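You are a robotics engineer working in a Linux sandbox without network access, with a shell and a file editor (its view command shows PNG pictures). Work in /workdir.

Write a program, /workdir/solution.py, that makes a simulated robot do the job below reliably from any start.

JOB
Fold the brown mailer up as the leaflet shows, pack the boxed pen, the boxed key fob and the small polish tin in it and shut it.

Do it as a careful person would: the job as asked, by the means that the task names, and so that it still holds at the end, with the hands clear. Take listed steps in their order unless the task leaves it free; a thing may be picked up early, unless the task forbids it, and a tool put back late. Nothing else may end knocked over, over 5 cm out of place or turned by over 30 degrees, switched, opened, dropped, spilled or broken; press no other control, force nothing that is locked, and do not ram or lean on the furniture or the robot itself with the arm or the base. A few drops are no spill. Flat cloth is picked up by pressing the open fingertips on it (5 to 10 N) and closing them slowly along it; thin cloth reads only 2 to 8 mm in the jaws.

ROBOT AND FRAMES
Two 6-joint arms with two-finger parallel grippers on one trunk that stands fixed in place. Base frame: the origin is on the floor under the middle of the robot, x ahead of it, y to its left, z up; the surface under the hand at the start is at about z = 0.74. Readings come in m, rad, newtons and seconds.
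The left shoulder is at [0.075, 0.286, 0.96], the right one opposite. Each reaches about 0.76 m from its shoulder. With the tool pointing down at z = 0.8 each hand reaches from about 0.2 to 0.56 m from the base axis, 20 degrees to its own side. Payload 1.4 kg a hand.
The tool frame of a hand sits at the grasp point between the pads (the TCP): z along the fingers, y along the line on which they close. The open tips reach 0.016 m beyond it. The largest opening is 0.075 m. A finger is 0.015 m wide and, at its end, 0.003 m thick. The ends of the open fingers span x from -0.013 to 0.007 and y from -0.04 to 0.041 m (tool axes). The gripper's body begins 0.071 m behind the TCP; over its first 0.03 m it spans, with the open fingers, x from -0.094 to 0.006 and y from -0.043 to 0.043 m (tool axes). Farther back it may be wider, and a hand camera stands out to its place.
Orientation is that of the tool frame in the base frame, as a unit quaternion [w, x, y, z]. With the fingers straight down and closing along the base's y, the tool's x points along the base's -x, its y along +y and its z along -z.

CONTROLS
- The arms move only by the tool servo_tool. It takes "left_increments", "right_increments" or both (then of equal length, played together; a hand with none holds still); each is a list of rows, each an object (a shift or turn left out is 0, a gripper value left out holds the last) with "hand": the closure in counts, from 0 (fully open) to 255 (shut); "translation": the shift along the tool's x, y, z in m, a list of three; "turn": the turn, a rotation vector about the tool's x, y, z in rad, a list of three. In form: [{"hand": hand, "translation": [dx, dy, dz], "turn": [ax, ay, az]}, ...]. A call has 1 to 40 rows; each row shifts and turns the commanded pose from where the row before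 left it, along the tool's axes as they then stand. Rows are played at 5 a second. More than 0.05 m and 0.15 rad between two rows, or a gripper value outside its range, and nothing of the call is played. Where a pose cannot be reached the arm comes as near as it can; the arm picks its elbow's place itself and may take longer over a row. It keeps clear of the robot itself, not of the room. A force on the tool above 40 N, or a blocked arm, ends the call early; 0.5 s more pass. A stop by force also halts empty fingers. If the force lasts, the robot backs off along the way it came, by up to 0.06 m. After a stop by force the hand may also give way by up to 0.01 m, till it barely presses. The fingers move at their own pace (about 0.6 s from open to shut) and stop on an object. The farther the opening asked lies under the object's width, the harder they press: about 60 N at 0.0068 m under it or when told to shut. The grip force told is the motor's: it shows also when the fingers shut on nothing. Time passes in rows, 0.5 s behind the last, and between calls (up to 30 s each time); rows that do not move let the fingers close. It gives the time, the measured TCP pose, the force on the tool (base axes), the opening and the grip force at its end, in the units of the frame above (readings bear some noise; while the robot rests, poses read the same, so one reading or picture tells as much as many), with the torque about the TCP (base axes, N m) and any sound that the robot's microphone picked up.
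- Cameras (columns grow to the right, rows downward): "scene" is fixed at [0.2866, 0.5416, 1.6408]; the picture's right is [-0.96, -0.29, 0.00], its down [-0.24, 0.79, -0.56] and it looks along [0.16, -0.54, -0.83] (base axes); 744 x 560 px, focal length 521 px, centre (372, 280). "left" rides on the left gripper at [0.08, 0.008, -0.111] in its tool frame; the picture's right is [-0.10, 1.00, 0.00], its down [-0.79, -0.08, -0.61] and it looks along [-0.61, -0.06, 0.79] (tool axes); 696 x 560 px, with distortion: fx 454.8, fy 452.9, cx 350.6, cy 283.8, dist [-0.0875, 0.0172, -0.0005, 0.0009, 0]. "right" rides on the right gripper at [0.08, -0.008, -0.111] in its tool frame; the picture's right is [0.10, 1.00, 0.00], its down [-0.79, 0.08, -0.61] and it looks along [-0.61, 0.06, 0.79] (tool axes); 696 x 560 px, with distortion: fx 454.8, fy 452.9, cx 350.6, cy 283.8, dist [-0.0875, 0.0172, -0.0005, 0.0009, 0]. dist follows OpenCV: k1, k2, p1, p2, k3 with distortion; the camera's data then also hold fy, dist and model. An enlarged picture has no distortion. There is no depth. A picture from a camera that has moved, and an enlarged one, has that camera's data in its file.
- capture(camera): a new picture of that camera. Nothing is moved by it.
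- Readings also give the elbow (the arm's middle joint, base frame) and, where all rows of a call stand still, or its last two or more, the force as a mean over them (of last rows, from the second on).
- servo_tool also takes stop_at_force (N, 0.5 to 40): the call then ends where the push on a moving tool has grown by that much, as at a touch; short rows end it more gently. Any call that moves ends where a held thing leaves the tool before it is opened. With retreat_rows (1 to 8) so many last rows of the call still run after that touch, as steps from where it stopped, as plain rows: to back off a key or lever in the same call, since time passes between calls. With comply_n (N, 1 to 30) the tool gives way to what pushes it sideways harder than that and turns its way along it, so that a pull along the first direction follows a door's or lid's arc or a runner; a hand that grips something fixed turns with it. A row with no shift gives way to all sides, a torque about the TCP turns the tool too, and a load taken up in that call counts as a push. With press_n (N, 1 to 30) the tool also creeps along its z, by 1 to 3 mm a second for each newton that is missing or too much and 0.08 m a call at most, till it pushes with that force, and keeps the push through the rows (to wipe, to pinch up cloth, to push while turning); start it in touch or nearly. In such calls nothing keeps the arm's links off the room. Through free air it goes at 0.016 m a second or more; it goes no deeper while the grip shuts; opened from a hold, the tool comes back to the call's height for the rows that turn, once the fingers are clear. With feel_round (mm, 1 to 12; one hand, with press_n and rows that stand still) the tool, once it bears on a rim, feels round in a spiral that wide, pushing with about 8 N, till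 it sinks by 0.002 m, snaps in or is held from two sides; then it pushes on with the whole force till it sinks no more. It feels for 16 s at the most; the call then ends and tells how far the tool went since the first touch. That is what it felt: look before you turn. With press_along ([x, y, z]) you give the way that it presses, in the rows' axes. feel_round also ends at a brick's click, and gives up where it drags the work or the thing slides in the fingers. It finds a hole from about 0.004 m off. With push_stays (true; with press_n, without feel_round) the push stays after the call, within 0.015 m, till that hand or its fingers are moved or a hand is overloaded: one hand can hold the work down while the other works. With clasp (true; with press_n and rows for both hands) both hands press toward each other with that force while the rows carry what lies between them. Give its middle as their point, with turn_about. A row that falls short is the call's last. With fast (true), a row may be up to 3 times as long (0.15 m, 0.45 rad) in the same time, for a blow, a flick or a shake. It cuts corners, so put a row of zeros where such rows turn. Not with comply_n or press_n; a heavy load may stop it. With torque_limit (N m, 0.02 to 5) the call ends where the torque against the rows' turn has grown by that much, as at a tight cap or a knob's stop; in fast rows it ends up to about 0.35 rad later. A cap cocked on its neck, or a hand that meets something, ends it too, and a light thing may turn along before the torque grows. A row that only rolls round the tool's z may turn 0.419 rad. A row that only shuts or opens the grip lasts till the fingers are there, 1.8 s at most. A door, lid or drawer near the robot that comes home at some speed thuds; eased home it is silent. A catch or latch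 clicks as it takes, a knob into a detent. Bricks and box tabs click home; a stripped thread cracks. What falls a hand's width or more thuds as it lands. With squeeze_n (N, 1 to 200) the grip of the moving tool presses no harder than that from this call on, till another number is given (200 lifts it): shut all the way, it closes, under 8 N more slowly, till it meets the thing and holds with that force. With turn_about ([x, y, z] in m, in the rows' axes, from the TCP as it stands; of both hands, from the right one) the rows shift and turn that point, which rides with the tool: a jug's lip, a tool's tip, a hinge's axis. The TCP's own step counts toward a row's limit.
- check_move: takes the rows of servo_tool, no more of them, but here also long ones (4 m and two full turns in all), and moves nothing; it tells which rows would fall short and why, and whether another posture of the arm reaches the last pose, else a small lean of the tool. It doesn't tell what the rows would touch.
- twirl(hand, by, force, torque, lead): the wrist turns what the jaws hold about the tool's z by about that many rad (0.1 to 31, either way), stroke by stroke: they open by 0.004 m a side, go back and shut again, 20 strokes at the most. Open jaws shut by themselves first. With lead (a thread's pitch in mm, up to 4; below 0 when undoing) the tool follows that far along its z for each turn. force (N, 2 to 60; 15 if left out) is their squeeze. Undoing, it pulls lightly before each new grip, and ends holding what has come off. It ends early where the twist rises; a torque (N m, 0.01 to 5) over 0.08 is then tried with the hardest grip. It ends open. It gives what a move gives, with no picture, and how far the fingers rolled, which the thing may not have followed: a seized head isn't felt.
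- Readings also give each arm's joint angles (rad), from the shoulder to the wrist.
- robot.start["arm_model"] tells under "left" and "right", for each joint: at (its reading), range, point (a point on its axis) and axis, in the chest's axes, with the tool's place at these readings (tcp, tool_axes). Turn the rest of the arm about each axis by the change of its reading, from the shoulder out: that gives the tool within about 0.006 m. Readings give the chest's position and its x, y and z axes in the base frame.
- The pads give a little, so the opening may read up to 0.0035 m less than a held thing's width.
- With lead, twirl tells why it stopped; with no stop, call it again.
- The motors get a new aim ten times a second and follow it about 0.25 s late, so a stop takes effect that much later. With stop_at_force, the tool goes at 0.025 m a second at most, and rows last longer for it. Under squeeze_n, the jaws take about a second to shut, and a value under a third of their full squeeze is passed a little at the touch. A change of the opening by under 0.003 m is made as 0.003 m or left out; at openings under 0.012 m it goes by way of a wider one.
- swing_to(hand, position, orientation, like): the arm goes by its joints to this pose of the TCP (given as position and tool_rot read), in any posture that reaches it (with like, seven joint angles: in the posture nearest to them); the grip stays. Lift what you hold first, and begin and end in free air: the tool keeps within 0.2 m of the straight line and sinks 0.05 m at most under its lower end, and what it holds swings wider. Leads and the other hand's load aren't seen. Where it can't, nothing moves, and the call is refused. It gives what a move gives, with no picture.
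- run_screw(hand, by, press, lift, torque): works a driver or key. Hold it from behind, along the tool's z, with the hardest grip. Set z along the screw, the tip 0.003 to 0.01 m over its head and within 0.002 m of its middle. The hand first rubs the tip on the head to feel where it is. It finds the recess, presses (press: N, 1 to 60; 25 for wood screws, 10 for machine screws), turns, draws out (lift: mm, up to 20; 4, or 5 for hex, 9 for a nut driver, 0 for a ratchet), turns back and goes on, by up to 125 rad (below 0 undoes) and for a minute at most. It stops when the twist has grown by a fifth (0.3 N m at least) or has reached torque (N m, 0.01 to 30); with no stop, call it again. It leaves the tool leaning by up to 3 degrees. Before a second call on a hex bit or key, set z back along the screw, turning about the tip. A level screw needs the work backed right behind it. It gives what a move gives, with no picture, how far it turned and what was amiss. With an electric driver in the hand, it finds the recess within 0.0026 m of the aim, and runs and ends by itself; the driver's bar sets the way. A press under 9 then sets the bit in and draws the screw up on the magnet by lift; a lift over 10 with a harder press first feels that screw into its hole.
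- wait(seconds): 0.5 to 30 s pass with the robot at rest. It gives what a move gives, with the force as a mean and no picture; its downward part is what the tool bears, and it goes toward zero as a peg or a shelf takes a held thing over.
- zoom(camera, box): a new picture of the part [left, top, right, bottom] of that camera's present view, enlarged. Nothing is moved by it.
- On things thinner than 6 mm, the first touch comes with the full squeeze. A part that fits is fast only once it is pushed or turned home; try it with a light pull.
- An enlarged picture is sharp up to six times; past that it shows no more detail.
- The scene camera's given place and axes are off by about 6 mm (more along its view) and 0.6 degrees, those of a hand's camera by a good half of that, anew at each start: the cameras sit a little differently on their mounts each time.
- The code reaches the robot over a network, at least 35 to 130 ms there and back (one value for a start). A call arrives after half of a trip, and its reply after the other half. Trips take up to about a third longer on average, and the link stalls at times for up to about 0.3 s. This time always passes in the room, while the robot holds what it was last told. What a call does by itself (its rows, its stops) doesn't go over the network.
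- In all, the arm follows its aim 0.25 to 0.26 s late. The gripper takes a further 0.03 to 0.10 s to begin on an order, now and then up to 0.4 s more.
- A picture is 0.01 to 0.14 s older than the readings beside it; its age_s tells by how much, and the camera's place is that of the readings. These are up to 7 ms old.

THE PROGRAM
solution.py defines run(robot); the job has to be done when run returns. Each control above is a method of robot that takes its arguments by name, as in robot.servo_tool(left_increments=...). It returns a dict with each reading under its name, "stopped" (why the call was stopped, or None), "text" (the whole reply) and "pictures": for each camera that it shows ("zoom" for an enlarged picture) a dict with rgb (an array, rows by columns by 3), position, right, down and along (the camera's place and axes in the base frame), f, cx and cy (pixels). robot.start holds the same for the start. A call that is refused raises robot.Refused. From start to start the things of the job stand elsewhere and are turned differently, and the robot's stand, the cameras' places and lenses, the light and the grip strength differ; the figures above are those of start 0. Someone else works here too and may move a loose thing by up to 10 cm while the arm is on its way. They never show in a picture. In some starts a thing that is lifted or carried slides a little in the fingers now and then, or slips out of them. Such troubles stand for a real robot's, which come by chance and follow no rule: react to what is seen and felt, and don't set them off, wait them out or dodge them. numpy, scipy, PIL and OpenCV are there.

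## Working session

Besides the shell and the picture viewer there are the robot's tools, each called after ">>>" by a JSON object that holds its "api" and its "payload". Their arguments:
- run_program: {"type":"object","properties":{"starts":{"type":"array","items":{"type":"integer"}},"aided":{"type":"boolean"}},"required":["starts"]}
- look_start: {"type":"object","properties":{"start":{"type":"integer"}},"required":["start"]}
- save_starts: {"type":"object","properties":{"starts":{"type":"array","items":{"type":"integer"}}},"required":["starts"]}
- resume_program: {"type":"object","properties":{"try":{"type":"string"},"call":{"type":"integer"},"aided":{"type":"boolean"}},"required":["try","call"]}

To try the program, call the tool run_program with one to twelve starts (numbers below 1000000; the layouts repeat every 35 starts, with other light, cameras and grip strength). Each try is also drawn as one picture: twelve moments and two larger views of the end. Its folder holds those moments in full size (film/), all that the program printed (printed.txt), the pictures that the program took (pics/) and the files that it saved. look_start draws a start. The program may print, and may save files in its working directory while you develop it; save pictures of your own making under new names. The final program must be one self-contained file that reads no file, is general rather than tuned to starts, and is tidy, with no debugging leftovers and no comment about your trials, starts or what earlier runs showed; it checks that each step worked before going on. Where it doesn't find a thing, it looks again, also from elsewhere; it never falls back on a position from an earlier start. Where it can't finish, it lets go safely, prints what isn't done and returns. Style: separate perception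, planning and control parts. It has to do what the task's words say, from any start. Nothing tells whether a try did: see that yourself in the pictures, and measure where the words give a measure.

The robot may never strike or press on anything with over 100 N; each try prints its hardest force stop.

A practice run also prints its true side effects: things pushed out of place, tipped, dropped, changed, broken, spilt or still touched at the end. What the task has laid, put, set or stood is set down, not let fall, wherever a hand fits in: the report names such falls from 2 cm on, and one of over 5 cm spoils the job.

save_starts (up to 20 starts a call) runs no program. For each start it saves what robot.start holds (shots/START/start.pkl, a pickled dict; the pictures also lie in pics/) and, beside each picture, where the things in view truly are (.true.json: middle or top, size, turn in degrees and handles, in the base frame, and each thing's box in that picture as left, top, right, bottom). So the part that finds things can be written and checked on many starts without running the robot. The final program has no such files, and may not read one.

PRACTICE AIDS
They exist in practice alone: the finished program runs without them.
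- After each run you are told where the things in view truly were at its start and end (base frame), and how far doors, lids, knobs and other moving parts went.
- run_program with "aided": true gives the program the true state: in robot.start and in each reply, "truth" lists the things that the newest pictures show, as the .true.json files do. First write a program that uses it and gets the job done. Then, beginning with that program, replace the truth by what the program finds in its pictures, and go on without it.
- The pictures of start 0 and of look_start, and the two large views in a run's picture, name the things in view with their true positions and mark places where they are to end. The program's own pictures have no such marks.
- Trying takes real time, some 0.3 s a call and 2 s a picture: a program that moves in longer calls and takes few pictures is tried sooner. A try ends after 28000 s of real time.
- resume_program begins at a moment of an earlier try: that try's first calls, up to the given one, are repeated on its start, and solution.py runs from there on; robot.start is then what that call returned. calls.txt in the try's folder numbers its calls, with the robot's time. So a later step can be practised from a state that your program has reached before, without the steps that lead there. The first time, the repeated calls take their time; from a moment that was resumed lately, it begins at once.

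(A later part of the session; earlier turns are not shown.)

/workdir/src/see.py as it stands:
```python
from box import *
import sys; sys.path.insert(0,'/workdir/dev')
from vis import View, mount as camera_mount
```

```bash
cd /workdir; cat src/geo.py src/box.py src/plan.py
```

```text
from contextlib import suppress

import cv2
import numpy as np
from scipy.optimize import least_squares
from scipy.sparse.csgraph import dijkstra
from scipy.spatial import ConvexHull
from scipy.spatial.transform import Rotation


class Trouble(Exception):
    """A step that cannot be planned or did not work."""


# ======================================================================================================================
# Geometry
# ======================================================================================================================

X, Y, Z = np.eye(3)
DEG = np.pi / 180
TABLE = 0.74
HANDS = ('left', 'right')
SIGN = {'left': 1, 'right': -1}
OTHER = {'left': 'right', 'right': 'left'}


def unit(vector):
    vector = np.asarray(vector, float)
    return vector / np.linalg.norm(vector, axis=-1, keepdims=True)


def rot(axis, angle=1.0):
    """Rotation matrices of the rotation vectors axis * angle."""
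    vector = np.asarray(axis, float) * np.asarray(angle, float)[..., None]
    turns = np.linalg.norm(vector, axis=-1)[..., None, None] / np.pi
    skew = np.cross(np.eye(3), vector[..., None, :])
    return np.eye(3) + np.sinc(turns) * skew + 0.5 * np.sinc(turns / 2) ** 2 * (skew @ skew)


def rotvec(matrix):
    return Rotation.from_matrix(matrix).as_rotvec()


def pose(turn=np.eye(3), place=(0, 0, 0)):
    turn, place = np.asarray(turn, float), np.asarray(place, float)
    result = np.zeros(np.broadcast_shapes(turn.shape[:-2], place.shape[:-1]) + (4, 4))
    result[..., :3, :3], result[..., :3, 3], result[..., 3, 3] = turn, place, 1
    return result


def shift(place):
    return pose(place=place)


def turned(matrix, vector):
    return (matrix[..., :3, :3] @ np.asarray(vector, float)[..., None])[..., 0]


def inv(frame):
    back = np.swapaxes(frame[..., :3, :3], -1, -2)
    return pose(back, -turned(back, frame[..., :3, 3]))


def apply(frame, points):
    return np.asarray(points, float) @ frame[:3, :3].T + frame[:3, 3]


def about(point, axis, angle):
    """Motion that turns about the line through the point."""
    turn = rot(axis, angle)
    return pose(turn, point - turned(turn, point))


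def twist(vector):
    return pose(rot(vector[3:6]), vector[:3])


def untwist(frame):
    return np.r_[frame[:3, 3], rotvec(frame[:3, :3])]


def axes(z, x):
    """Orientation with the given z axis and its x axis as near as may be to the given one."""
    z = unit(z)
    y = unit(np.cross(z, x))
    return np.stack(np.broadcast_arrays(np.cross(y, z), y, z), -1)


def on_table(x, y, yaw):
    return pose(rot(Z, yaw), np.stack(np.broadcast_arrays(x, y, TABLE), -1))


def heading(frame):
    return np.arctan2(frame[..., 1, 0], frame[..., 0, 0])


def gap(first, second):
    """Distance and angle between two poses."""
    step = untwist(inv(first) @ second)
    return np.linalg.norm(step[:3]), np.linalg.norm(step[3:])


def line(start, ends, step=0.01, turn=0.08):
    """Poses in small steps from the start through the ends."""
    path = []
    for end in ends:
        distance, angle = gap(start, end)
        count = max(1, int(np.ceil(max(distance / step, angle / turn))))
        path += [start @ twist(untwist(inv(start) @ end) * (k + 1) / count) for k in range(count)]
        start = end
    return path


def grid(*ranges):
    """All combinations of the values, as one flat array for each range."""
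    return [values.ravel() for values in np.meshgrid(*ranges, indexing='ij')]


# ======================================================================================================================
# Model of an arm
# ======================================================================================================================

STRAIGHT = np.array([0, 0, np.pi / 2, 0, np.pi / 2, 0])
LOWEST = np.array([-2.583, -1.536, 0.035, -1.536, 0.035, -2.059])
HIGHEST = np.array([3.019, 2.059, 3.054, 1.536, 3.107, 2.059])
GAINS = np.array([80, 80, 80, 10, 10, 10])
FLEX = np.array([0, 0.06, 0.06, 0.55, 0.55, 0]) * DEG
OPEN = 0.075
TIP = 0.015


class Chain:
    """Kinematics of an arm; base and offset hold what calibration found out about it."""

    def __init__(self, hand):
        self.sign = side = SIGN[hand]
        places = [(0.06, 0.9191), (0.08, 0.96), (0.08, 1.224), (0.325, 1.284), (0.399, 1.284), (0.4343, 1.284)]
        self.points = np.array([(x, 0.3 * side, z) for x, z in places])
        self.axes = np.array([-side * Z, Y, Y, Y, side * Z, -side * X])
        self.home = pose(axes(X, -Z), [0.5653, 0.3 * side, 1.24])
        self.base, self.offset = np.eye(4), np.zeros(6)

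    def links(self, joints):
        """How each link has moved from the straight posture."""
        steps = about(self.points, self.axes, joints + self.offset - STRAIGHT)
        frames = [self.base]
        for k in range(6):
            frames.append(frames[-1] @ steps[..., k, :, :])
        return np.stack(frames[1:], -3)

    def tool(self, joints):
        return self.links(joints)[..., 5, :, :] @ self.home

    def joint_lines(self, joints):
        links = self.links(joints)
        return turned(links, self.points) + links[..., :3, 3], turned(links, self.axes)

    def jacobian(self, joints):
        points, directions = self.joint_lines(joints)
        return np.r_[np.cross(directions, self.tool(joints)[:3, 3] - points).T, directions.T]

    def effort(self, joints, force):
        """Torque on each joint while the fingertips push with the force."""
        points, directions = self.joint_lines(joints)
        tip = (self.tool(joints) @ shift(Z * TIP))[..., None, :3, 3]
        return np.cross(directions, tip - points) @ force

    def solve(self, tool):
        """Joint angles for tool poses, and by how many rad they are within the arm's range."""
        tool = inv(self.base) @ tool
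        wrist = tool[..., :3, 3] - 0.044 * tool[..., :3, 0] - 0.1663 * tool[..., :3, 2] - self.points[0]
        azimuth = np.arctan2(wrist[..., 1], wrist[..., 0])
        local = rot(Z, -azimuth) @ tool[..., :3, :3] @ self.home[:3, :3].T
        yaw = np.arcsin(np.clip(local[..., 1, 0], -1, 1))
        pitch = (np.arctan2(-local[..., 2, 0], local[..., 0, 0]) + 1.5) % (2 * np.pi) - 1.5
        rest = rot(Z, -yaw) @ rot(Y, -pitch) @ local
        roll = np.arctan2(rest[..., 2, 1], rest[..., 1, 1])
        out = np.hypot(wrist[..., 0], wrist[..., 1]) - 0.02 - 0.074 * np.cos(pitch)
        up = wrist[..., 2] - 0.0409 + 0.074 * np.sin(pitch)
        upper, fore, span = 0.264, np.hypot(0.245, 0.06), np.hypot(out, up)
        bend = np.arccos(np.clip((span ** 2 - upper ** 2 - fore ** 2) / (2 * upper * fore), -1, 1))
        shoulder = np.arctan2(out, up) - np.arctan2(fore * np.sin(bend), upper + fore * np.cos(bend))
        elbow = bend + np.arctan2(0.06, 0.245)
        joints = np.stack([-self.sign * azimuth, shoulder, elbow, pitch - shoulder - elbow + np.pi / 2,
                           np.pi / 2 + self.sign * yaw, -self.sign * roll], -1) - self.offset
        margin = np.minimum(np.minimum(joints - LOWEST, HIGHEST - joints).min(-1), (bend - 0.25) / 2)
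        return joints, margin - 10 * np.maximum(span - upper - fore, 0)


def finger_spheres():
    """Spheres that fill a finger, as x, y from the pad, z and radius in the tool's axes."""
    spheres = []
    for z, back, radius in ((0.0135, -0.0065, 0.0015), (0.007, -0.012, 0.002), (-0.001, -0.019, 0.003),
                            (-0.011, -0.028, 0.004), (-0.023, -0.038, 0.006), (-0.036, -0.05, 0.009),
                            (-0.051, -0.085, 0.012)):
        count = int((0.0065 - back - 2 * radius) / (0.008 + radius)) + 2
        spheres += [(x, radius, z, radius) for x in np.linspace(back + radius, 0.0065 - radius, count)]
    return np.array(spheres)


FINGER = finger_spheres()
PALM = np.array([(x, y, -0.079, 0.019) for x in np.linspace(-0.078, -0.01, 4) for y in (-0.028, 0, 0.028)]
                + [(-0.044, 0, z, 0.034) for z in (-0.11, -0.135, -0.165)]
                + [(x, 0, -0.111, 0.009) for x in (0, 0.02, 0.04, 0.06)] + [(0.083, 0, -0.114, 0.022)])
LIMBS = np.array([(1, 0.08, z, 0.045) for z in (1.1, 1.16, 1.224)]
                 + [(2, x, 1.284, 0.042) for x in np.linspace(0.11, 0.325, 6)]
                 + [(3, 0.36, 1.32, 0.035), (3, 0.399, 1.33, 0.038)])
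RADII = np.r_[FINGER[:, 3], FINGER[:, 3], PALM[:, 3], LIMBS[:, 3]]
DEPTHS = np.r_[FINGER[:, 2], FINGER[:, 2], PALM[:, 2], -np.ones(len(LIMBS))]


def hand_spheres(tool, width):
    finger = FINGER[:, :3] + Y * width / 2
    local = np.r_[finger, finger * [1, -1, 1], PALM[:, :3]]
    return local @ np.swapaxes(tool[..., :3, :3], -1, -2) + tool[..., None, :3, 3]


def arm_spheres(chain, joints, width):
    """Centres of the spheres that fill an arm; RADII holds their sizes."""
    links = chain.links(joints)
    carriers = links[..., LIMBS[:, 0].astype(int), :, :]
    limbs = turned(carriers, np.c_[LIMBS[:, 1], np.full(len(LIMBS), 0.3 * chain.sign), LIMBS[:, 2]])
    return np.concatenate([hand_spheres(links[..., 5, :, :] @ chain.home, width), limbs + carriers[..., :3, 3]], -2)
from geo import *
# ======================================================================================================================
# Model of the mailer. Its frame lies under the middle of the floor panel: x towards the lid, y to the left.
# ======================================================================================================================

CARD = 0.003
HALF_DEPTH, HALF_WIDTH, HEIGHT = 0.0614, 0.1034, 0.0716


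class Panel:
    """A panel as it lies in the flat blank, with the crease that joins it to its parent."""

    def __init__(self, parent, hinge, axis, outline):
        self.parent, self.hinge, self.axis = parent, np.r_[hinge, CARD / 2], axis
        outline = np.array(outline, float)
        following = np.roll(outline, -1, 0)
        area = np.sum(outline[:, 0] * following[:, 1] - outline[:, 1] * following[:, 0])
        self.outline = outline if area > 0 else outline[::-1]
        self.sides = ConvexHull(outline).equations
        self.outward = np.cross(Z, axis)


def make_panels():
    def mirrored(half):
        return half + [(x, -y) for x, y in half[::-1]]

    notch = [(-0.1315 + 0.011 * np.sin(a), 0.011 * np.cos(a)) for a in (1.05, 0.52, 0)]
    corner = [(0.293 + 0.023 * np.sin(a), 0.0644 + 0.023 * np.cos(a)) for a in np.linspace(0, np.pi / 2, 5)]
    ear = [(0.0647, 0.0998), (0.0647, 0.153), (0.0683, 0.1568), (0.114, 0.1568), (0.1273, 0.1323), (0.13, 0.0998)]
    wing = [(0.135, 0.0924), (0.136, 0.1005), (0.14, 0.11), (0.147, 0.1205), (0.156, 0.1312), (0.183, 0.1535),
            (0.2223, 0.1535), (0.2443, 0.0924)]
    outer = [(-0.0625, 0.1034), (-0.0625, 0.1742), (0.0625, 0.1742), (0.0625, 0.1034)]
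    top = [(-0.0585, 0.1742), (-0.0585, 0.181), (0.0585, 0.181), (0.0585, 0.1742)]
    inner = [(-0.0585, 0.181), (-0.0553, 0.249), (0.0553, 0.249), (0.0585, 0.181)]
    panels = {
        'floor': Panel(None, (0, 0), Y, mirrored([(-0.0614, 0.1034), (0.0614, 0.1034)])),
        'front wall': Panel('floor', (-0.0614, 0), Y,
                            mirrored(notch + [(-0.1315, 0.0998), (-0.0614, 0.0998)]) + [(-0.1205, 0)]),
        'back wall': Panel('floor', (0.0614, 0), -Y, mirrored([(0.0614, 0.0998), (0.1327, 0.0998)])),
        'lid': Panel('back wall', (0.1327, 0), -Y, mirrored([(0.1327, 0.0924), (0.2513, 0.0924)])),
        'tuck flap': Panel('lid', (0.2513, 0), -Y, mirrored([(0.2513, 0.0874)] + corner))}
    for side in HANDS:
        for name, parent, outline in (('front ear', 'front wall', np.array(ear) * [-1, 1]),
                                      ('back ear', 'back wall', ear), ('lid wing', 'lid', wing),
                                      ('outer wall', 'floor', outer), ('wall top', f'{side} outer wall', top),
                                      ('inner wall', f'{side} wall top', inner)):
            outline = np.array(outline) * [1, SIGN[side]]
            panels[f'{side} {name}'] = Panel(parent, (0, outline[0, 1]), SIGN[side] * X, outline)
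    return panels


PANELS = make_panels()
FLAT = {name: 0.0 for name in PANELS}


def panel_frames(folds):
    """How each panel has moved from the flat blank, for fold angles in degrees."""
    frames = {None: np.eye(4)}
    for name, panel in PANELS.items():
        frames[name] = frames[panel.parent] @ about(panel.hinge, panel.axis, folds[name] * DEG)
    del frames[None]
    return frames


def carried(name):
    """The panel and all that hang on it."""
    return [name] + [each for child, panel in PANELS.items() if panel.parent == name for each in carried(child)]
from box import *
# ======================================================================================================================
# Planning: what is in the way, and ways round it
# ======================================================================================================================

STAND_FRONT, STAND_TOP = 0.176, 0.87
GOOD_ENOUGH = 0.25


class Slab:
    """A convex outline in the xy plane of a frame, from z = 0 up to a height."""

    def __init__(self, frame, sides, height):
        self.frame, self.sides, self.height = frame, sides, height

    @classmethod
    def block(cls, frame, length, width, height):
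        sides = np.array([(1, 0, -length / 2), (-1, 0, -length / 2), (0, 1, -width / 2), (0, -1, -width / 2)])
        return cls(frame, sides, height)

    def distance(self, points):
        back = inv(self.frame)
        planes = np.r_[self.sides[:, :2] @ back[:2] + np.outer(self.sides[:, 2], [0, 0, 0, 1]), back[2:3]]
        values = planes[:, :3].astype(points.dtype) @ points.reshape(-1, 3).T + planes[:, 3:].astype(points.dtype)
        beside, above = values[:-1].max(0), np.abs(values[-1] - self.height / 2) - self.height / 2
        outside = np.hypot(np.maximum(beside, 0), np.maximum(above, 0))
        return (outside + np.minimum(np.maximum(beside, above), 0)).reshape(points.shape[:-1])


STAND = Slab.block(pose(place=[STAND_FRONT - 0.3, 0, 0]), 0.6, 2, STAND_TOP)


class World:
    """What is known about the room: the arms' kinematics, the mailer, and the other things on the table."""

    def __init__(self):
        self.chains = {hand: Chain(hand) for hand in HANDS}
        self.place, self.folds, self.things = None, dict(FLAT), {}

    def but(self, place=None, folds=(), things=()):
        """The same world with the mailer elsewhere or folded otherwise, or with more things."""
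        other = World.__new__(World)
        other.chains, other.things = self.chains, {**self.things, **dict(things)}
        other.place, other.folds = self.place if place is None else place, {**self.folds, **dict(folds)}
        return other

    def emptied(self):
        other = self.but()
        other.place, other.things = None, {}
        return other

    def frames(self):
        return {name: self.place @ frame for name, frame in panel_frames(self.folds).items()}

    def crease(self, name):
        """A point on a panel's crease and the axis about which it folds, in the base frame."""
        frame = self.frames()[name]
        return apply(frame, PANELS[name].hinge), turned(frame, PANELS[name].axis)

    def slabs(self):
        frames = {} if self.place is None else self.frames()
        return {**self.things, **{name: Slab(frame, PANELS[name].sides, CARD) for name, frame in frames.items()}}

    def clearance(self, spheres, touch=(), reach=0.02):
        """Least distance of arms from the room; the fingers may touch the named things as far up as reach."""
        spheres = spheres.astype(np.float32)
        spared = np.where(DEPTHS > TIP - reach, 1, 0).astype(np.float32)
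        nearest = spheres[..., 2] - TABLE + (spared if 'table' in touch else 0)
        nearest = np.minimum(nearest, STAND.distance(spheres) + (DEPTHS < -0.5))
        for name, slab in self.slabs().items():
            nearest = np.minimum(nearest, slab.distance(spheres) + (spared if name in touch else 0))
        return (nearest - RADII).min(-1)


def apart(spheres, others):
    """Least distance of arms from the postures of the other arm, less an allowance for their bulk."""
    bulky = (RADII > 0.005) | (DEPTHS > 0.013)
    ours, theirs = spheres[..., bulky, :].astype(np.float32), others[..., bulky, :].reshape(-1, 3).astype(np.float32)
    squares = (ours ** 2).sum(-1)[..., None] + (theirs ** 2).sum(-1) - 2 * ours @ theirs.T
    sizes = np.resize(RADII[bulky], len(theirs)).astype(np.float32)
    return ((np.sqrt(np.maximum(squares, 0)) - sizes).min(-1) - RADII[bulky]).min(-1) - 0.012


def merit(clearance, margin=np.inf):
    return np.minimum(np.tanh(clearance / 0.014), np.tanh(margin / 0.2))


class Station:
    """One moment of a move, for all its candidates: tool poses, opening, the world then, and what may be touched."""

    def __init__(self, tools, width, world, *contact):
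        self.tools, self.width, self.world, self.contact = tools, width, world, contact

    def spheres(self, hand, which):
        chain = self.world.chains[hand]
        return arm_spheres(chain, chain.solve(self.tools[which])[0], self.width)


def rate(hand, stations, others=None):
    """Merit of each candidate, from 1 for roomy down to 0 and less for impossible."""
    merits = np.ones(len(stations[0].tools))
    for station in stations:
        merits = np.minimum(merits, merit(np.inf, station.world.chains[hand].solve(station.tools)[1]))
    for station in stations if len(merits) else ():
        alive, dead = np.split(np.argsort(-merits), [max(np.sum(merits > 0.1), 200)])
        spheres = station.spheres(hand, alive)
        room = station.world.clearance(spheres, *station.contact)
        room = room if others is None else np.minimum(room, apart(spheres, others))
        merits[alive], merits[dead] = np.minimum(merits[alive], merit(room)), -1
    return merits


def orientations(steepest=75, step=15, rolls=12):
    """Tool orientations spread over all that lean no farther than so many degrees from straight down."""
    directions = [-Z]
    for lean in np.arange(step, steepest + 1, step) * DEG:
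        count = int(round(360 * np.sin(lean) / step))
        directions += [rot(Z, 2 * np.pi * k / count) @ rot(Y, lean) @ -Z for k in range(count)]
    return (axes(directions, unit([-1, 0.01, 0.3]))[:, None] @ rot(Z, np.arange(rolls) * 2 * np.pi / rolls)).reshape(-1, 3, 3)


def route(world, hand, start, goal, width, others):
    """Joint angles in small steps along a free way between two postures."""
    chain, rng = world.chains[hand], np.random.default_rng(0)

    def room(joints):
        spheres = arm_spheres(chain, joints, width)
        return np.minimum(world.clearance(spheres), apart(spheres, others))

    def steps(first, last):
        count = max(np.abs(last - first).max() / 0.05, gap(chain.tool(first), chain.tool(last))[0] / 0.012)
        return np.linspace(first, last, int(count) + 2)[1:]

    ends = np.array([start, goal])
    end_room, end_spheres = room(ends) - 0.002, arm_spheres(chain, ends, width)

    def is_free(first, last):
        joints = steps(first, last)
        travel = np.linalg.norm(arm_spheres(chain, joints, width)[:, None] - end_spheres, axis=-1).max(-1)
        return np.all(room(joints) > np.minimum((end_room + 0.12 * travel).min(-1), 0.025))

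    tools = chain.tool(ends)
    backed = np.concatenate([shift(Z * up) @ tools @ shift(-Z * back) @ pose(rot(Y, lean))
                             for up in (0, 0.05, 0.12, 0.2) for back in (0, 0.04, 0.09) for lean in (0, 0.4, -0.4)])
    backed, margins = chain.solve(backed)
    mixed = start + (goal - start) * rng.uniform(0, 1, (400, 1)) + rng.normal(0, 0.35, (400, 6)) - [0, 0.25, 0, 0, 0, 0]
    nodes = np.r_[backed[margins > 0.05], np.clip(mixed, LOWEST + 0.15, HIGHEST - 0.15)]
    nodes = np.r_[ends, nodes[(room(nodes) > 0.025) & (chain.solve(chain.tool(nodes))[1] > 0.05)][:220]]
    costs = np.linalg.norm((nodes[:, None] - nodes) * [1.5, 1.5, 1.2, 0.7, 0.7, 0.4], axis=-1) + 0.15
    checked = set()
    for _ in range(700):
        lengths, previous = dijkstra(costs, indices=0, return_predecessors=True)
        if np.isinf(lengths[1]):
            break
        way = [1]
        while way[0] != 0:
            way.insert(0, previous[way[0]])
        legs = list(zip(way, way[1:]))
        blocked = next((leg for leg in legs if leg not in checked and not is_free(*nodes[list(leg)])), None)
        if blocked is None:
            return [steps(nodes[first], nodes[last]) for first, last in legs]
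        checked.update(legs[:legs.index(blocked)])
        costs[blocked] = costs[blocked[::-1]] = 0
        costs[blocked[0]] *= 1 + 0.03 * (blocked[0] > 1)
        costs[:, blocked[1]] *= 1 + 0.03 * (blocked[1] > 1)
    raise Trouble(f'no free way for the {hand} arm')


def outline_of(world):
    """Corners of all panels in the base frame."""
    return np.concatenate([apply(frame, np.c_[PANELS[name].outline, np.zeros(len(PANELS[name].outline))])
                           for name, frame in world.frames().items()])


def backdrop(world):
    """The leaflet leans on its stand behind the blank: a sloping wall from the blank's far end on."""
    foot = [outline_of(world)[:, 0].max() + 0.025, 0, TABLE]
    return Slab.block(pose(rot(Y, -55 * DEG), foot) @ shift([0.15, 0, -0.1]), 0.3, 2, 0.1)
```

```bash
cd /workdir; cat src/moves.py
```

```text
from plan import *
# ======================================================================================================================
# Planning: moves on the mailer. Each holds many candidates side by side until one is picked.
# ======================================================================================================================

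KEPT_SHARE, ELASTIC = 0.6, 12
STIFFNESS = 1.0
HOLDING = 15
GAP_TO_HOOK = 0.008


def tip_against(turn, point, direction, half_thickness=0.0025):
    """Pose of the shut gripper whose tip, coming along the direction, just touches the plane through the point."""
    corners = np.array([(x, y * half_thickness, 0) for x in (0.0055, -0.005) for y in (1, -1)])
    lead = (turned(np.swapaxes(turn, -1, -2), direction) @ corners.T).max(-1, keepdims=True)
    return pose(turn, point - direction * lead) @ shift(-Z * TIP)


def crease_torque(name):
    """Torque at which a crease gives way."""
    outline = PANELS[name].outline
    on_crease = np.abs((outline - PANELS[name].hinge[:2]) @ PANELS[name].outward[:2]) < 1e-4
    return STIFFNESS * np.ptp(outline[on_crease] @ PANELS[name].axis[:2])


class Move:
    """Candidates for a move of one hand; the attributes named in varied hold a row for each."""
    varied, refinements = (), ()
    liking = 0

    def pick(self, which):
        move = type(self).__new__(type(self))
        move.__dict__.update(self.__dict__)
        for name in self.varied:
            setattr(move, name, getattr(self, name)[which])
        return move

    def stations(self):
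        raise NotImplementedError

    def swept(self):
        """Spheres of the picked candidate's arm all along the move."""
        return np.array([station.spheres(self.hand, ...) for station in self.stations()])


class Press(Move):
    """The shut fingertips press on a level panel while the world goes through the given states."""
    varied = ('turn', 'spot', 'liking')
    width = 0

    def __init__(self, hand, worlds, spots, likings=0):
        turns = orientations(62.5, 12.5)
        which, where = grid(range(len(turns)), range(len(spots)))
        self.hand, self.worlds = hand, worlds
        self.turn, self.spot = turns[which], np.c_[spots, np.full(len(spots), CARD)][where]
        self.liking = -0.15 * self.turn[:, 2, 2] + np.broadcast_to(likings, len(spots))[where]

    def at(self, place, height=0.0):
        return tip_against(self.turn, apply(place, self.spot) + Z * height, -Z)

    def clear(self, place):
        return self.at(place, 0.009) @ shift(-Z * 0.04)

    def strain(self, move):
        """How near the mailer is to spinning or tipping under this hold during the other hand's move."""
        place, worst = self.worlds[0].place, 0
        for point, force in move.loads():
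            point, force = apply(inv(place), point), turned(inv(place), force)
            moment = np.cross(point - self.spot, force)
            bearing = self.spot[..., :2] + moment[..., 1::-1] * [1, -1] / (HOLDING - force[2])
            beyond = np.abs(bearing) - np.stack(np.broadcast_arrays(0.045, np.maximum(np.abs(self.spot[..., 1]), 0.08)), -1)
            worst = np.maximum(worst, np.abs(moment[..., 2]) + 10 * np.maximum(beyond, 0).max(-1))
        return worst

    def stations(self):
        touch = [name for name, frame in self.worlds[0].frames().items() if frame[2, 2] > 0.999] + ['table']
        chain = self.worlds[0].chains[self.hand]
        joints = chain.solve(self.at(self.worlds[-1].place))[0]
        aimed = chain.tool(joints + chain.effort(joints, -Z * HOLDING) * (1 / GAINS + FLEX))
        return ([Station(aimed, 0, self.worlds[0].emptied(), ['table'], 0.5)]
                + [Station(self.at(world.place), 0, world, touch) for world in self.worlds[::-1]]
                + [Station(self.clear(world.place), 0, world) for world in (self.worlds[0], self.worlds[-1])])


class Steady(Move):
    """The slanted backs of the open fingers bear on both ears of a side and close, which draws both walls upright."""
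    varied = ('turn', 'liking')
    walls, bearing = ('front wall', 'back wall'), np.array([-0.0175, 0, 0.001])

    def __init__(self, hand, world, bias):
        self.hand, self.world, self.bias, self.ears = hand, world, bias, [f'{hand} front ear', f'{hand} back ear']
        tilt, skew = grid((35, 40, 45, 50), np.arange(-20, 21, 5))
        pointing = rot(Z, skew * DEG) @ rot(X, -SIGN[hand] * tilt * DEG) @ -Z
        self.turn = world.place[:3, :3] @ axes(pointing, Z)
        self.liking = -0.008 * np.abs(skew) - 0.008 * np.abs(tilt - 45)

    def drawn(self, share):
        folds = self.world.folds
        least = min(folds[wall] for wall in self.walls)
        return self.world.but(folds={**{wall: max(folds[wall], least + share * (91 - least)) for wall in self.walls},
                                     **{ear: folds[ear] + share * (92 - folds[ear]) for ear in self.ears}})

    def span(self, share):
        """The point midway between the fingers, and their opening."""
        frames = self.drawn(share).frames()
        front, back = (apply(frames[ear], [x, 0.141 * SIGN[self.hand], CARD / 2])
                       for ear, x in zip(self.ears, (-0.1226, 0.1226)))
        middle = np.r_[(front + back)[:2] / 2, max(front[2], back[2])] + self.bias * self.world.place[:3, 0]
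        return middle, min(np.linalg.norm((back - front)[:2]) - 0.011 - 0.002 * share, OPEN)

    def at(self, share, height=0.0):
        return pose(self.turn, self.span(share)[0] + Z * height) @ shift(-self.bearing)

    def strain(self, move):
        return 0

    def stations(self):
        return ([Station(self.at(share, height), self.span(share)[1], self.drawn(share), self.ears, 0.07)
                 for share, height in ((1, -0.012), (1, 0), (0.5, 0), (0, 0))]
                + [Station(self.at(0, 0.03), self.span(0)[1], self.world)])


class Sweep(Move):
    """A fingertip turns a panel about its crease by way of a spot on that panel or on one that it carries."""
    on_table, stiffer = False, 1.0

    def __init__(self, hand, world, name, carrier, end):
        self.hand, self.world, self.name, self.carrier = hand, world, name, carrier
        self.start, self.end = world.folds[name], end
        self.way, self.axis = np.sign(end - self.start), world.crease(name)[1]
        self.between = [each for each in carried(name)[1:] if carrier in carried(each)]
        self.stop = 90 if 'outer wall' in name else np.inf

    def bent(self, angle):
        """The share of its full torque with which the crease resists."""
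        return np.clip((angle - self.start) / (ELASTIC + 0.6 * self.start), -1, 1)

    def loaded(self, angle):
        """The world with the panel pushed to this angle. Past its stop, the creases farther out take the rest."""
        folds = {self.name: min(angle, self.stop)}
        for name in self.between:
            fold = self.world.folds[name] + self.bent(angle) * (5 + 4 * np.cos(min(angle, 90) * DEG))
            folds[name] = fold + (90 - fold) * max(angle - self.stop, 0) / 180
        return self.world.but(folds=folds)

    def relaxed(self, angle, share=1):
        """The world as the creases spring back from that push."""
        folds = self.loaded(angle).folds
        for name in [self.name] + self.between:
            rest = max(self.world.folds[name], KEPT_SHARE * (folds[name] - ELASTIC))
            folds[name] += share * (rest - folds[name])
        return self.world.but(folds=folds)

    def turn_in(self, world):
        swing = sum(world.folds[name] - self.world.folds[name] for name in [self.name] + self.between
                    if PANELS[name].axis @ PANELS[self.name].axis > 0.9)
        return rot(self.follow, swing * DEG) @ self.turn

    def angles(self):
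        return np.linspace(self.start, self.end, int(abs(self.end - self.start) / 22) + 2)

    def worlds(self):
        return [self.loaded(angle) for angle in self.angles()] + [self.relaxed(self.end)]

    def loads(self):
        return [(apply(self.loaded(a).frames()[self.carrier], self.spot), self.push(a)) for a in self.angles()]

    def lever(self, angle):
        """From the crease that is being bent to the spot."""
        world = self.loaded(angle)
        point, axis = world.crease(self.name if angle <= self.stop else self.between[0])
        arm = apply(world.frames()[self.carrier], self.spot) - point
        return arm - axis * (arm @ axis)[..., None]

    def ahead(self, angle):
        return unit(np.cross(self.axis, self.lever(angle)))

    def resistance(self, angle):
        return self.bent(angle) * crease_torque(self.name) / np.linalg.norm(self.lever(angle))

    def push(self, angle):
        """Force that it takes to keep the panel at this angle."""
        return self.ahead(angle) * self.resistance(angle) * self.stiffer

    def exits(self):
        return self.world, self.relaxed(self.end)

    def station(self, world):
        return Station(self.at(world), self.width, world, self.touch, self.reach)

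    def stations(self):
        return ([self.station(self.loaded(angle)) for angle in self.angles()]
                + [Station(self.clear(world), self.width, world) for world in self.exits()])


class Hook(Sweep):
    """The pad of an open finger takes a panel by its edge: by friction while it lies flat, else from behind."""
    varied = ('turn', 'follow', 'side', 'spot', 'liking')
    preload = 3.5

    def __init__(self, hand, world, name, carrier, end, spots, outward, width=OPEN):
        super().__init__(hand, world, name, carrier, end)
        self.outward, self.width = unit(np.r_[outward, 0]), width
        frame = world.frames()[carrier]
        raised = apply(frame, np.r_[spots[0], 0])[2] - TABLE
        self.on_table = raised < GAP_TO_HOOK
        self.depth = np.clip(raised - (0.001 if self.on_table else 0.0035), 0, 0.013)
        self.touch, self.reach = carried(name) + ['table'], 0.018 + self.depth
        along = turned(frame, np.cross(Z, self.outward))
        level = unit(np.cross(along, Z))
        tilt, lean, skew, follow, facing, where = grid(*self.choices(raised), (1, -1), range(len(spots)))
        square = axes(-Z, facing[:, None] * along)
        self.turn = rot(Z, skew * DEG) @ rot(along, tilt * DEG) @ rot(level, lean * DEG) @ square
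        self.side, self.follow = np.sign(square[:, :, 1] @ level), np.outer(follow, self.axis)
        self.spot = np.c_[spots, np.zeros(len(spots))][where]
        self.liking = -0.003 * np.abs(lean) - 0.008 * np.abs(skew) - 0.002 * np.abs(tilt - 12)
        self.liking += self.on_table * (0.4 * follow - 0.005 * np.abs(lean))

    def choices(self, raised):
        """Tilts under the edge, leans along it, skews, and shares of the panel's turn that the hand may follow."""
        if raised < GAP_TO_HOOK:
            return (10, 14), np.arange(-15, 16, 5), (-5, 0, 5), (0.6, 0.9)
        if self.start < 22:
            return (10, 20, 30), np.arange(-30, 31, 10), (-5, 0, 5), (0.15, 0.3, 0.5)
        return np.arange(-15, 61, 15), np.arange(-60, 61, 15), (-20, 0, 20), (0, 0.25, 0.5)

    def at(self, world, off=0.0):
        frame, turn = world.frames()[self.carrier], self.turn_in(world)
        normal, along = frame[:3, 2], turned(frame, np.cross(Z, self.outward))
        finger = turn[..., 2] - along * (turn[..., 2] @ along)[..., None]
        finger = unit(finger - normal * np.maximum(finger @ normal, 0)[..., None])
        side = np.asarray(self.side)[..., None]
        point = apply(frame, self.spot) + finger * self.depth + np.maximum(turn[..., 1] * side, [-1, -1, 0]) * off
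        lowest = TABLE + 0.005 * np.abs(turn[..., 2, 0])
        grounded = self.on_table and world.folds[self.name] == self.start
        point[..., 2] = lowest if grounded else np.maximum(point[..., 2], lowest)
        return pose(turn, point) @ shift(-Z * TIP - Y * side * self.width / 2)

    def clear(self, world):
        return self.at(world, 0.016) @ shift(-Z * (0.02 + self.depth))

    def inward(self, angle):
        return -turned(self.loaded(angle).frames()[self.carrier], self.outward)

    def push(self, angle):
        """Force on the panel: what turns it, and a push towards the crease that keeps the pad on the edge."""
        world = self.loaded(angle)
        slant = -self.turn_in(world)[:, 2] @ world.frames()[self.carrier][:3, 2]
        needed = 1 if self.on_table else np.clip(1.5 * slant - 0.8, 0, 1)
        return super().push(angle) + self.inward(angle) * self.preload * needed


class Push(Sweep):
    """The shut fingertips push on a panel's face."""
    varied = ('turn', 'follow', 'spot', 'liking')
    refinements = 0.15, 0.1, 0.06
    width, reach = 0, 0.04

    def __init__(self, hand, world, name, carrier, end, spots):
        super().__init__(hand, world, name, carrier, end)
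        turns, self.touch = orientations(90, 18, 10), [carrier]
        which, follow, where = grid(range(len(turns)), (0, 0.3, 0.6, 0.9), range(len(spots)))
        self.follow, self.liking = np.outer(follow, self.axis), -0.1 * follow - 0.1 * where
        self.turn = rot(self.follow, (self.start - end) / 2 * DEG) @ turns[which]
        self.spot = np.c_[spots, np.full(len(spots), CARD * (self.way < 0))][where]

    def scattered(self, spread, copies=16):
        """The candidates, each along with others like it."""
        move = self.pick(np.repeat(np.arange(len(self.turn)), copies))
        first, last = np.random.default_rng(0).normal(0, spread, (2, len(move.turn), 3))
        first[::copies] = last[::copies] = 0
        move.turn = rot(first) @ move.turn
        move.follow = move.follow + (last - first) / max(abs(self.end - self.start) * DEG, 1)
        return move

    def at(self, world, off=0.0):
        frame = world.frames()[self.carrier]
        direction = self.way * frame[:3, 2]
        return tip_against(self.turn_in(world), apply(frame, self.spot) - direction * off, direction)

    def clear(self, world):
        return self.at(world, 0.016) @ shift(-Z * 0.03)

    def station(self, world):
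        """The finger's flank may meet the panel's edge, but must not reach far through its plane."""
        frame = world.frames()[self.carrier] @ shift(Z * (0.012 if self.way > 0 else -0.029))
        return super().station(world.but(things={'beyond': Slab(frame, PANELS[self.carrier].sides, 0.02)}))


class Ear(Push):
    """Pushes an ear in while the fingertips sink, so that their friction draws its wall in rather than out."""

    def __init__(self, hand, world, name, end):
        self.wall = PANELS[name].parent
        self.leaning = min(world.folds[self.wall], 84)
        spots = np.array([(0.092, 0.146), (0.098, 0.146)]) * [1 if 'back' in name else -1, SIGN[hand]]
        super().__init__(hand, world.but(folds={self.wall: self.leaning}), name, name, end, spots)

    def loaded(self, angle):
        return self.world.but(folds={self.name: angle, self.wall: np.interp(angle, (60, self.end), (self.leaning, 88))})

    def at(self, world, off=0.0):
        drawn = (world.folds[self.wall] - self.leaning) / (88 - self.leaning)
        return shift(-Z * 0.018 * drawn ** 2) @ super().at(world, off)

    def push(self, angle):
        return super().push(angle) - Z * np.interp(angle, (80, 120), (0, 1))


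class Rock(Push):
    """Pressing on the raised lid rocks the blank on its back crease, so that its front comes off the table."""

    def __init__(self, hand, world):
        spots = [(x, y * SIGN[hand]) for x in (0.16, 0.18) for y in (0.02, 0.06)]
        super().__init__(hand, world, 'back wall', 'lid', world.folds['back wall'] - 17, spots)

    def loaded(self, angle):
        return rocked(self.world, self.start - angle)

    def relaxed(self, angle, share=1):
        return self.loaded(angle + share * (self.start - angle))

    def resistance(self, angle):
        return -0.3


def rocked(world, angle):
    point, axis = world.crease('back wall')
    return world.but(about(point, axis, -angle * DEG) @ world.place)


class Prop(Hook):
    """A finger goes under the front wall while the blank is rocked, and bears it when the floor is pressed down."""
    preload = 1

    def __init__(self, hand, rock):
        spots = [(-0.1315, y * SIGN[hand]) for y in (0.04, 0.075)]
        super().__init__(hand, rock.world.but(folds={'front wall': 27}), 'front wall', 'front wall', 42, spots, (-1, 0))
        self.depth, self.reach, self.lifted = 0.018, 0.036, rock.loaded(rock.end)
        self.liking = self.liking + 0.8 * self.turn[:, :, 2] @ self.world.place[:3, 0]

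    def choices(self, raised):
        return np.arange(25, 51, 5), np.arange(-30, 31, 10), (-20, -10, 0, 10, 20), (0,)

    def bent(self, angle):
        return 1

    def relaxed(self, angle, share=1):
        return self.loaded(angle + share * (KEPT_SHARE * (angle - ELASTIC) - angle))

    def stations(self):
        return super().stations() + [Station(tools, self.width, self.lifted, self.touch, self.reach)
                                     for tools in (self.at(self.world), self.clear(self.world))]


class Roll(Sweep):
    """One of the open fingers rolls an inner wall over and down, until the two stand on either side of the wall."""
    varied = ('turn', 'side', 'spot', 'liking')
    width, follow, reach = OPEN, np.zeros(3), 0.075

    def __init__(self, hand, world, side):
        super().__init__(hand, world, f'{side} outer wall', f'{side} inner wall', 228)
        self.touch = carried(self.name) + [f'{side} front ear', f'{side} back ear']
        self.inside = -SIGN[side] * world.place[:3, 1]
        pitch, skew, facing, x = grid(np.arange(-50, 51, 5), (-6, 0, 6), (1, -1), (-0.02, -0.01, 0, 0.015))
        self.turn = rot(Z, skew * DEG) @ rot(self.inside, pitch * DEG) @ axes(-Z, facing[:, None] * world.place[:3, 0])
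        self.side = np.sign(self.turn[:, :, 1] @ self.inside)
        self.spot = np.c_[x, np.full(len(x), 0.231 * SIGN[side]), 0 * x]
        self.liking = -0.002 * np.abs(pitch) - 5 * np.abs(x) - 0.02 * np.abs(skew)

    def at(self, world, off=0.0):
        frame, side = world.frames()[self.carrier], np.asarray(self.side)[..., None]
        direction = frame[:3, 2]
        corner = tip_against(self.turn, apply(frame, self.spot) - direction * off, direction, 0.0015)
        return corner @ shift(-Y * side * (OPEN / 2 + 0.0015))

    def astride(self):
        """Where the fingers close on the double wall."""
        point = apply(self.loaded(270).frames()[self.carrier], self.spot) - self.inside * 0.0049
        return tip_against(self.turn, point, -Z)

    def clear(self, world):
        return shift(Z * 0.03) @ self.at(world, 0.02)

    def exits(self):
        return self.world,

    def worlds(self):
        return [self.loaded(angle) for angle in self.angles()]

    def stations(self):
        done = self.loaded(270)
        return super().stations() + [Station(self.astride(), OPEN, done, self.touch, self.reach),
                                     Station(self.astride() @ shift(-Z * 0.08), 0.035, done)]


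def ranked(move, others=None):
    """The possible candidates, best first, with their merits."""
    merits = rate(move.hand, move.stations(), others)
    for spread in move.refinements:
        move = move.pick(np.argsort(-merits - move.liking)[:30]).scattered(spread)
        merits = rate(move.hand, move.stations(), others)
    order = np.argsort(-merits - move.liking)
    order = order[merits[order] > GOOD_ENOUGH]
    return move.pick(order), merits[order]


def best(moves, others=None):
    """The best candidate of any of the moves and its merit, or None."""
    found = [(move.pick(0), merits[0]) for move, merits in (ranked(move, others) for move in moves) if len(merits)]
    return max(found, key=lambda each: each[1] + each[0].liking, default=(None, -1))


def best_pair(move, holder, tries=14):
    """The best candidates of a move and of the other hand's hold that keep clear of each other, and their merit."""
    move, merits = ranked(move)
    if not len(merits):
        return None, None, -np.inf
    holder, hold_merits = ranked(holder)
    result, top = (None, None, -np.inf), -np.inf
    if len(hold_merits):
        some = np.unique(np.geomspace(1, len(hold_merits), 500).astype(int) - 1)
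        holder, hold_merits = holder.pick(some), hold_merits[some]
        held = np.array([station.spheres(holder.hand, ...) for station in holder.stations()[:2]])
        for k in np.unique(np.geomspace(1, len(merits), tries).astype(int) - 1):
            one = move.pick(k)
            if merits[k] + one.liking + holder.liking.max() <= top:
                break
            both = np.minimum(np.minimum(hold_merits, merits[k]), merit(apart(held, one.swept()).min(0)))
            scores = np.where(both > GOOD_ENOUGH, both + holder.liking + one.liking - holder.strain(one), -np.inf)
            if scores.max() > top:
                top, result = scores.max(), (one, holder.pick(scores.argmax()), scores.max())
    return result


class Gaze(Move):
    """The hand's camera looks at a point from free air."""
    varied = ('tools', 'liking')

    def __init__(self, hand, world, point, mount, width, distances=(0.24, 0.3), steepest=60):
        turns = orientations(steepest, 15)
        which, distance = grid(range(len(turns)), distances)
        cameras = pose(turns[which] @ rot(X, -0.12), point - turns[which][:, :, 2] * distance[:, None])
        self.hand, self.world, self.width, self.tools = hand, world, width, cameras @ inv(mount)
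        self.liking = np.zeros(len(which))

    def stations(self):
        return [Station(tools, self.width, self.world) for tools in (self.tools, self.tools @ shift(Z * 0.03))]


FLOOR_SPOTS = [(x, y) for x in (-0.03, -0.01, 0.01, 0.03) for y in (-0.08, -0.03, 0.03, 0.08)]


def side_spots(hand):
    return [(x, y * SIGN[hand]) for x in (-0.04, -0.02, 0, 0.02, 0.04) for y in (0.125, 0.145, 0.165)]


def free_edges(name):
    """Who may take a wall by which edge: hand, panel, spots on its edge and the way outward there."""
    if name == 'back wall':
        return [('left', 'left lid wing', [(0.2372, 0.112), (0.2345, 0.1195)], (0.94, 0.34))]
    if name == 'front wall':
        return [(hand, name, [(-0.1315, y) for y in (-0.075, -0.04, 0.04, 0.075)], (-1, 0)) for hand in HANDS]
    side = name.split()[0]
    return [(side, f'{side} inner wall', [(x, 0.249 * SIGN[side]) for x in (0, -0.03, 0.03)], (0, SIGN[side]))]


def wall_moves(world, name, peak):
    """The next moves towards bending a wall to the peak angle, each with the spots where the other hand may hold."""
    options = []
    for hand, carrier, spots, outward in free_edges(name):
        raised = apply(world.frames()[carrier], np.r_[spots[0], 0])[2] - TABLE
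        if raised < GAP_TO_HOOK:
            end, width, holds = 42 if carrier == name else 30, OPEN, FLOOR_SPOTS
        elif 'outer' in name:
            end, width, holds = peak, OPEN, FLOOR_SPOTS
        elif world.folds[name] < 22:
            end, width, holds = 90, OPEN, FLOOR_SPOTS
        else:
            end, width, holds = peak, 0.032, FLOOR_SPOTS + side_spots(OTHER[hand])
        options.append((Hook(hand, world, name, carrier, end, spots, outward, width), holds))
    return options


def rocking_moves(world):
    """How one hand rocks the blank, the other props the front wall, and the first then presses the floor down."""
    plans = []
    for hand in HANDS:
        rock, quality = best([Rock(hand, world.but())])
        if rock:
            prop = Prop(OTHER[hand], rock)
            prop = prop.pick(rate(prop.hand, prop.stations()[:1], rock.swept()) > GOOD_ENOUGH)
            spots = [(x, y) for x, y in FLOOR_SPOTS if abs(x) < 0.02]
            prop, holder, score = best_pair(prop, Press(hand, prop.worlds(), spots))
            plans += [(min(quality + 0.5, score), rock, prop, holder)] if prop else []
    if not plans:
        raise Trouble('no way to get under the front wall')
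    return max(plans, key=lambda plan: plan[0])[1:]


def ear_moves(world, name, peak):
    side = name.split()[0]
    return [(Ear(side, world, name, peak), FLOOR_SPOTS + side_spots(OTHER[side]))]


def places_between(first, last, count):
    ends = [(*place[:2, 3], heading(place)) for place in (first, last)]
    return on_table(*np.linspace(*ends, count).T)


def drag_presses(world, goal):
    """A press for each hand with which the two drag the mailer to the goal."""
    worlds = [world.but(place) for place in places_between(world.place, goal, 3)]
    presses, others = {}, None
    for hand in HANDS[::-1]:
        spots = [(x, y * SIGN[hand]) for x in (0, 0.035) for y in (0.07, 0.14, 0.21)]
        presses[hand], _ = best([Press(hand, worlds, spots, [-abs(abs(y) - 0.14) - x for x, y in spots])], others)
        if presses[hand] is None:
            raise Trouble(f'the {hand} hand cannot drag the mailer')
        others = presses[hand].swept()
    return presses
```

```bash
cd /workdir; cat src/ctl.py
```

```text
from moves import *
from see import *
# ======================================================================================================================
# Control of the arms
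# ======================================================================================================================

LINK_MASSES = ((1, 0.9, 0.08, 1.09), (2, 0.8, 0.2, 1.27), (3, 0.47, 0.38, 1.3), (4, 0.4, 0.42, 1.284),
               (5, 0.7, 0.48, 1.28))
PLAY = np.array([0.15, 0.11, 0.05, 0.04, 0.13, 0.14]) * DEG
DROOP = np.array([0, 0.003, 0.003, 0, 0, 0])


class Arm:
    """Turns true tool poses into commands for soft joints with friction, and readings into true tool poses."""

    def __init__(self, hand, chain, reply):
        self.hand, self.chain, self.nominal = hand, chain, Chain(hand)
        self.mount, self.load, self.opening = camera_mount(hand), np.zeros(3), OPEN
        self.lead, self.slack = np.zeros(6), np.zeros(6)
        self.motors = np.delete(reply[f'{hand}_joint angles'], 2)
        self.read(reply)
        self.command, self.goal = self.reading, self.tool

    def read(self, reply):
        w, x, y, z = reply[f'{self.hand}_tool_rot']
        self.reading = pose(Rotation.from_quat([x, y, z, w]).as_matrix(), reply[f'{self.hand}_position'])
        self.width = reply[f'{self.hand}_width']
        motors = np.delete(reply[f'{self.hand}_joint angles'], 2)
        tool, weights = self.nominal.tool(motors), np.repeat([4, 0.8], 3)
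        error = np.r_[self.reading[:3, 3] - tool[:3, 3], rotvec(self.reading[:3, :3] @ tool[:3, :3].T)]
        jacobian = self.nominal.jacobian(motors) * weights[:, None]
        motors = motors + np.linalg.solve(jacobian.T @ jacobian + np.eye(6), jacobian.T @ (error * weights))
        moved = motors - self.motors
        self.slack = np.clip(self.slack + np.where(np.abs(moved) > 0.0015, moved / PLAY, 0), -1, 1)
        self.motors = motors

    def weight(self, joints):
        """Torque of the arm's own weight on each joint."""
        links, (points, directions) = self.nominal.links(joints), self.nominal.joint_lines(joints)
        torque = np.zeros(6)
        for k, mass, x, z in LINK_MASSES:
            levers = apply(links[k], [x, 0.3 * self.chain.sign, z]) - points[:k + 1]
            torque[:k + 1] -= 9.81 * mass * np.cross(directions[:k + 1], levers)[:, 2]
        return torque

    def friction(self, joints):
        """How far each joint's aim has to lead it before it moves."""
        return np.array([7, 2.3 * abs(self.weight(joints)[1]), 19, 14, 15, 15]) * 1e-3

    @property
    def joints(self):
        return self.motors + FLEX * (self.weight(self.motors) - self.chain.effort(self.motors, self.load)) - PLAY * self.slack

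    @property
    def tool(self):
        return self.chain.tool(self.joints)

    def spheres(self):
        return arm_spheres(self.chain, self.chain.solve(self.goal)[0], self.opening)

    def aims(self, path, forces):
        """Aims for the motors that take the tool along the path while it pushes with the forces."""
        aims, previous = [], self.chain.solve(self.goal)[0]
        for joints, force in zip(self.chain.solve(np.array(path))[0], forces):
            self.lead, previous = np.clip(self.lead + (joints - previous) / 0.002, -1, 1), joints
            aims.append(joints + self.lead * (self.friction(joints) + PLAY) - FLEX * self.weight(joints) - DROOP
                        + self.chain.effort(joints, force) * (1 / GAINS + FLEX))
        self.goal, self.load = path[-1], np.array(forces[-1], float)
        return aims

    def felt(self):
        """The force with which the fingertips push, from how far the moving joints trail their aims."""
        friction = self.friction(self.motors)
        trailing = self.nominal.solve(self.command)[0] + DROOP - self.motors - self.slack * friction
        yielding = self.chain.effort(self.motors, np.eye(3)) / GAINS[:, None]
        return np.linalg.lstsq(yielding / friction[:, None], trailing / friction, rcond=None)[0]

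    def give(self, direction):
        """How far the fingertips yield along the direction for each newton."""
        return self.chain.effort(self.motors, direction) ** 2 @ (1 / GAINS + FLEX)

    def nudge(self):
        """An aim that takes each joint the rest of its way to the goal."""
        aim, friction = self.nominal.solve(self.command)[0], self.friction(self.motors)
        error = self.chain.solve(self.goal)[0] - self.joints
        way, off = np.sign(error), np.abs(error) > np.repeat([0.0015, 0.004], 3)
        still = self.motors + self.chain.effort(self.motors, self.load) / GAINS
        self.lead = np.where(off, way, self.lead)
        return np.where(off, still + way * np.maximum((aim - still) * way, 0.85 * friction) + 0.8 * error, aim)


class Body:
    """Both arms and the cameras."""

    def __init__(self, robot, world):
        self.robot, self.world = robot, world
        self.arms = {hand: Arm(hand, world.chains[hand], robot.start) for hand in HANDS}
        self.sounds = []

    def call(self, name, **arguments):
        try:
            return getattr(self.robot, name)(**arguments)
        except self.robot.Refused as refusal:
            raise Trouble(f'{name} was refused: {refusal}') from refusal

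    def drive(self, name, **arguments):
        reply = self.call(name, **arguments)
        for arm in self.arms.values():
            arm.read(reply)
        self.sounds += [reply['sound']] if reply.get('sound') else []
        return reply

    def send(self, aims, widths=(), **options):
        """Play lists of motor aims and of openings, all equally long, by hand."""
        widths, steps = dict(widths), {hand: [] for hand in aims}
        previous = {hand: self.arms[hand].nominal.solve(self.arms[hand].command)[0] for hand in aims}
        for k in range(len(next(iter(aims.values())))):
            aim = {hand: np.clip(aims[hand][k], LOWEST + 0.005, HIGHEST - 0.005) for hand in aims}
            for parts in range(1, 40):
                tools = {hand: self.arms[hand].nominal.tool(np.linspace(previous[hand], aim[hand], parts + 1))
                         for hand in aims}
                if all(np.all(np.less(gap(*pair), (0.048, 0.145))) for way in tools.values() for pair in zip(way, way[1:])):
                    break
            for hand in aims:
                steps[hand] += [(tool, widths[hand][k] if hand in widths else None) for tool in tools[hand][1:]]
            previous = aim
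        for first in range(0, len(next(iter(steps.values()))), 40):
            rows = {f'{hand}_increments': [self.row(self.arms[hand], *step) for step in steps[hand][first:first + 40]]
                    for hand in aims}
            reply = self.drive('servo_tool', **rows, **options)
            short = [f'{key}: {value}' for key, value in reply.items() if 'out of reach' in key]
            if reply['stopped'] or short:
                for hand in aims:
                    self.regain(hand)
                raise Trouble(reply['stopped'] or short[0])

    @staticmethod
    def row(arm, tool, width):
        step, arm.command = untwist(inv(arm.command) @ tool), tool
        row = {'translation': step[:3].tolist(), 'turn': step[3:].tolist()}
        if width is not None:
            row['hand'], arm.opening = int(round(255 * (1 - width / OPEN))), width
        return row

    def regain(self, hand):
        """After a call that ended early, make the commanded pose a known one again."""
        arm = self.arms[hand]
        arm.command = arm.reading
        x, y, z, w = Rotation.from_matrix(arm.command[:3, :3]).as_quat()
        with suppress(Trouble):
            self.drive('swing_to', hand=hand, position=arm.command[:3, 3].tolist(), orientation=[w, x, y, z])
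        arm.load, arm.lead = np.zeros(3), np.zeros(6)
        arm.goal = arm.tool

    def follow(self, hand, path, force=(0, 0, 0), width=None, **options):
        """Move through the poses, one a row; force and width are one value or one for each pose."""
        aims = self.arms[hand].aims(path, np.broadcast_to(force, (len(path), 3)))
        self.send({hand: aims}, {} if width is None else {hand: np.broadcast_to(width, len(path))}, **options)

    def go(self, hand, *tools, step=0.01, **options):
        self.follow(hand, line(self.arms[hand].goal, tools, step), **options)

    def bear(self, hand, force):
        """Change the tool's push gradually."""
        arm = self.arms[hand]
        self.follow(hand, [arm.goal] * 3, np.linspace(arm.load, force, 4)[1:])

    def grip(self, hand, width, **options):
        arm = self.arms[hand]
        self.follow(hand, [arm.goal] * 4, arm.load, width, **options)

    def settle(self, hand, tolerance=0.0015, tries=3):
        arm = self.arms[hand]
        for _ in range(tries):
            if gap(arm.tool @ shift(Z * TIP), arm.goal @ shift(Z * TIP))[0] > tolerance:
                self.send({hand: [arm.nudge()]})

    def travel(self, hand, tool, width=None):
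        """Go to a pose through free air."""
        arm = self.arms[hand]
        width = arm.opening if width is None else width
        start, goal = arm.chain.solve(np.array([arm.goal, tool]))[0]
        legs = route(self.world, hand, start, goal, max(width, arm.opening), self.arms[OTHER[hand]].spheres())
        joints = np.concatenate([np.r_[leg[:-2:2], leg[-2:]] for leg in legs])
        self.follow(hand, list(arm.chain.tool(joints)), width=width)

    def look(self, camera):
        return View(self.call('capture', camera=camera)['pictures'][camera])

    def zoom(self, camera, box):
        return View(self.call('zoom', camera=camera, box=[int(edge) for edge in box])['pictures']['zoom'])
```

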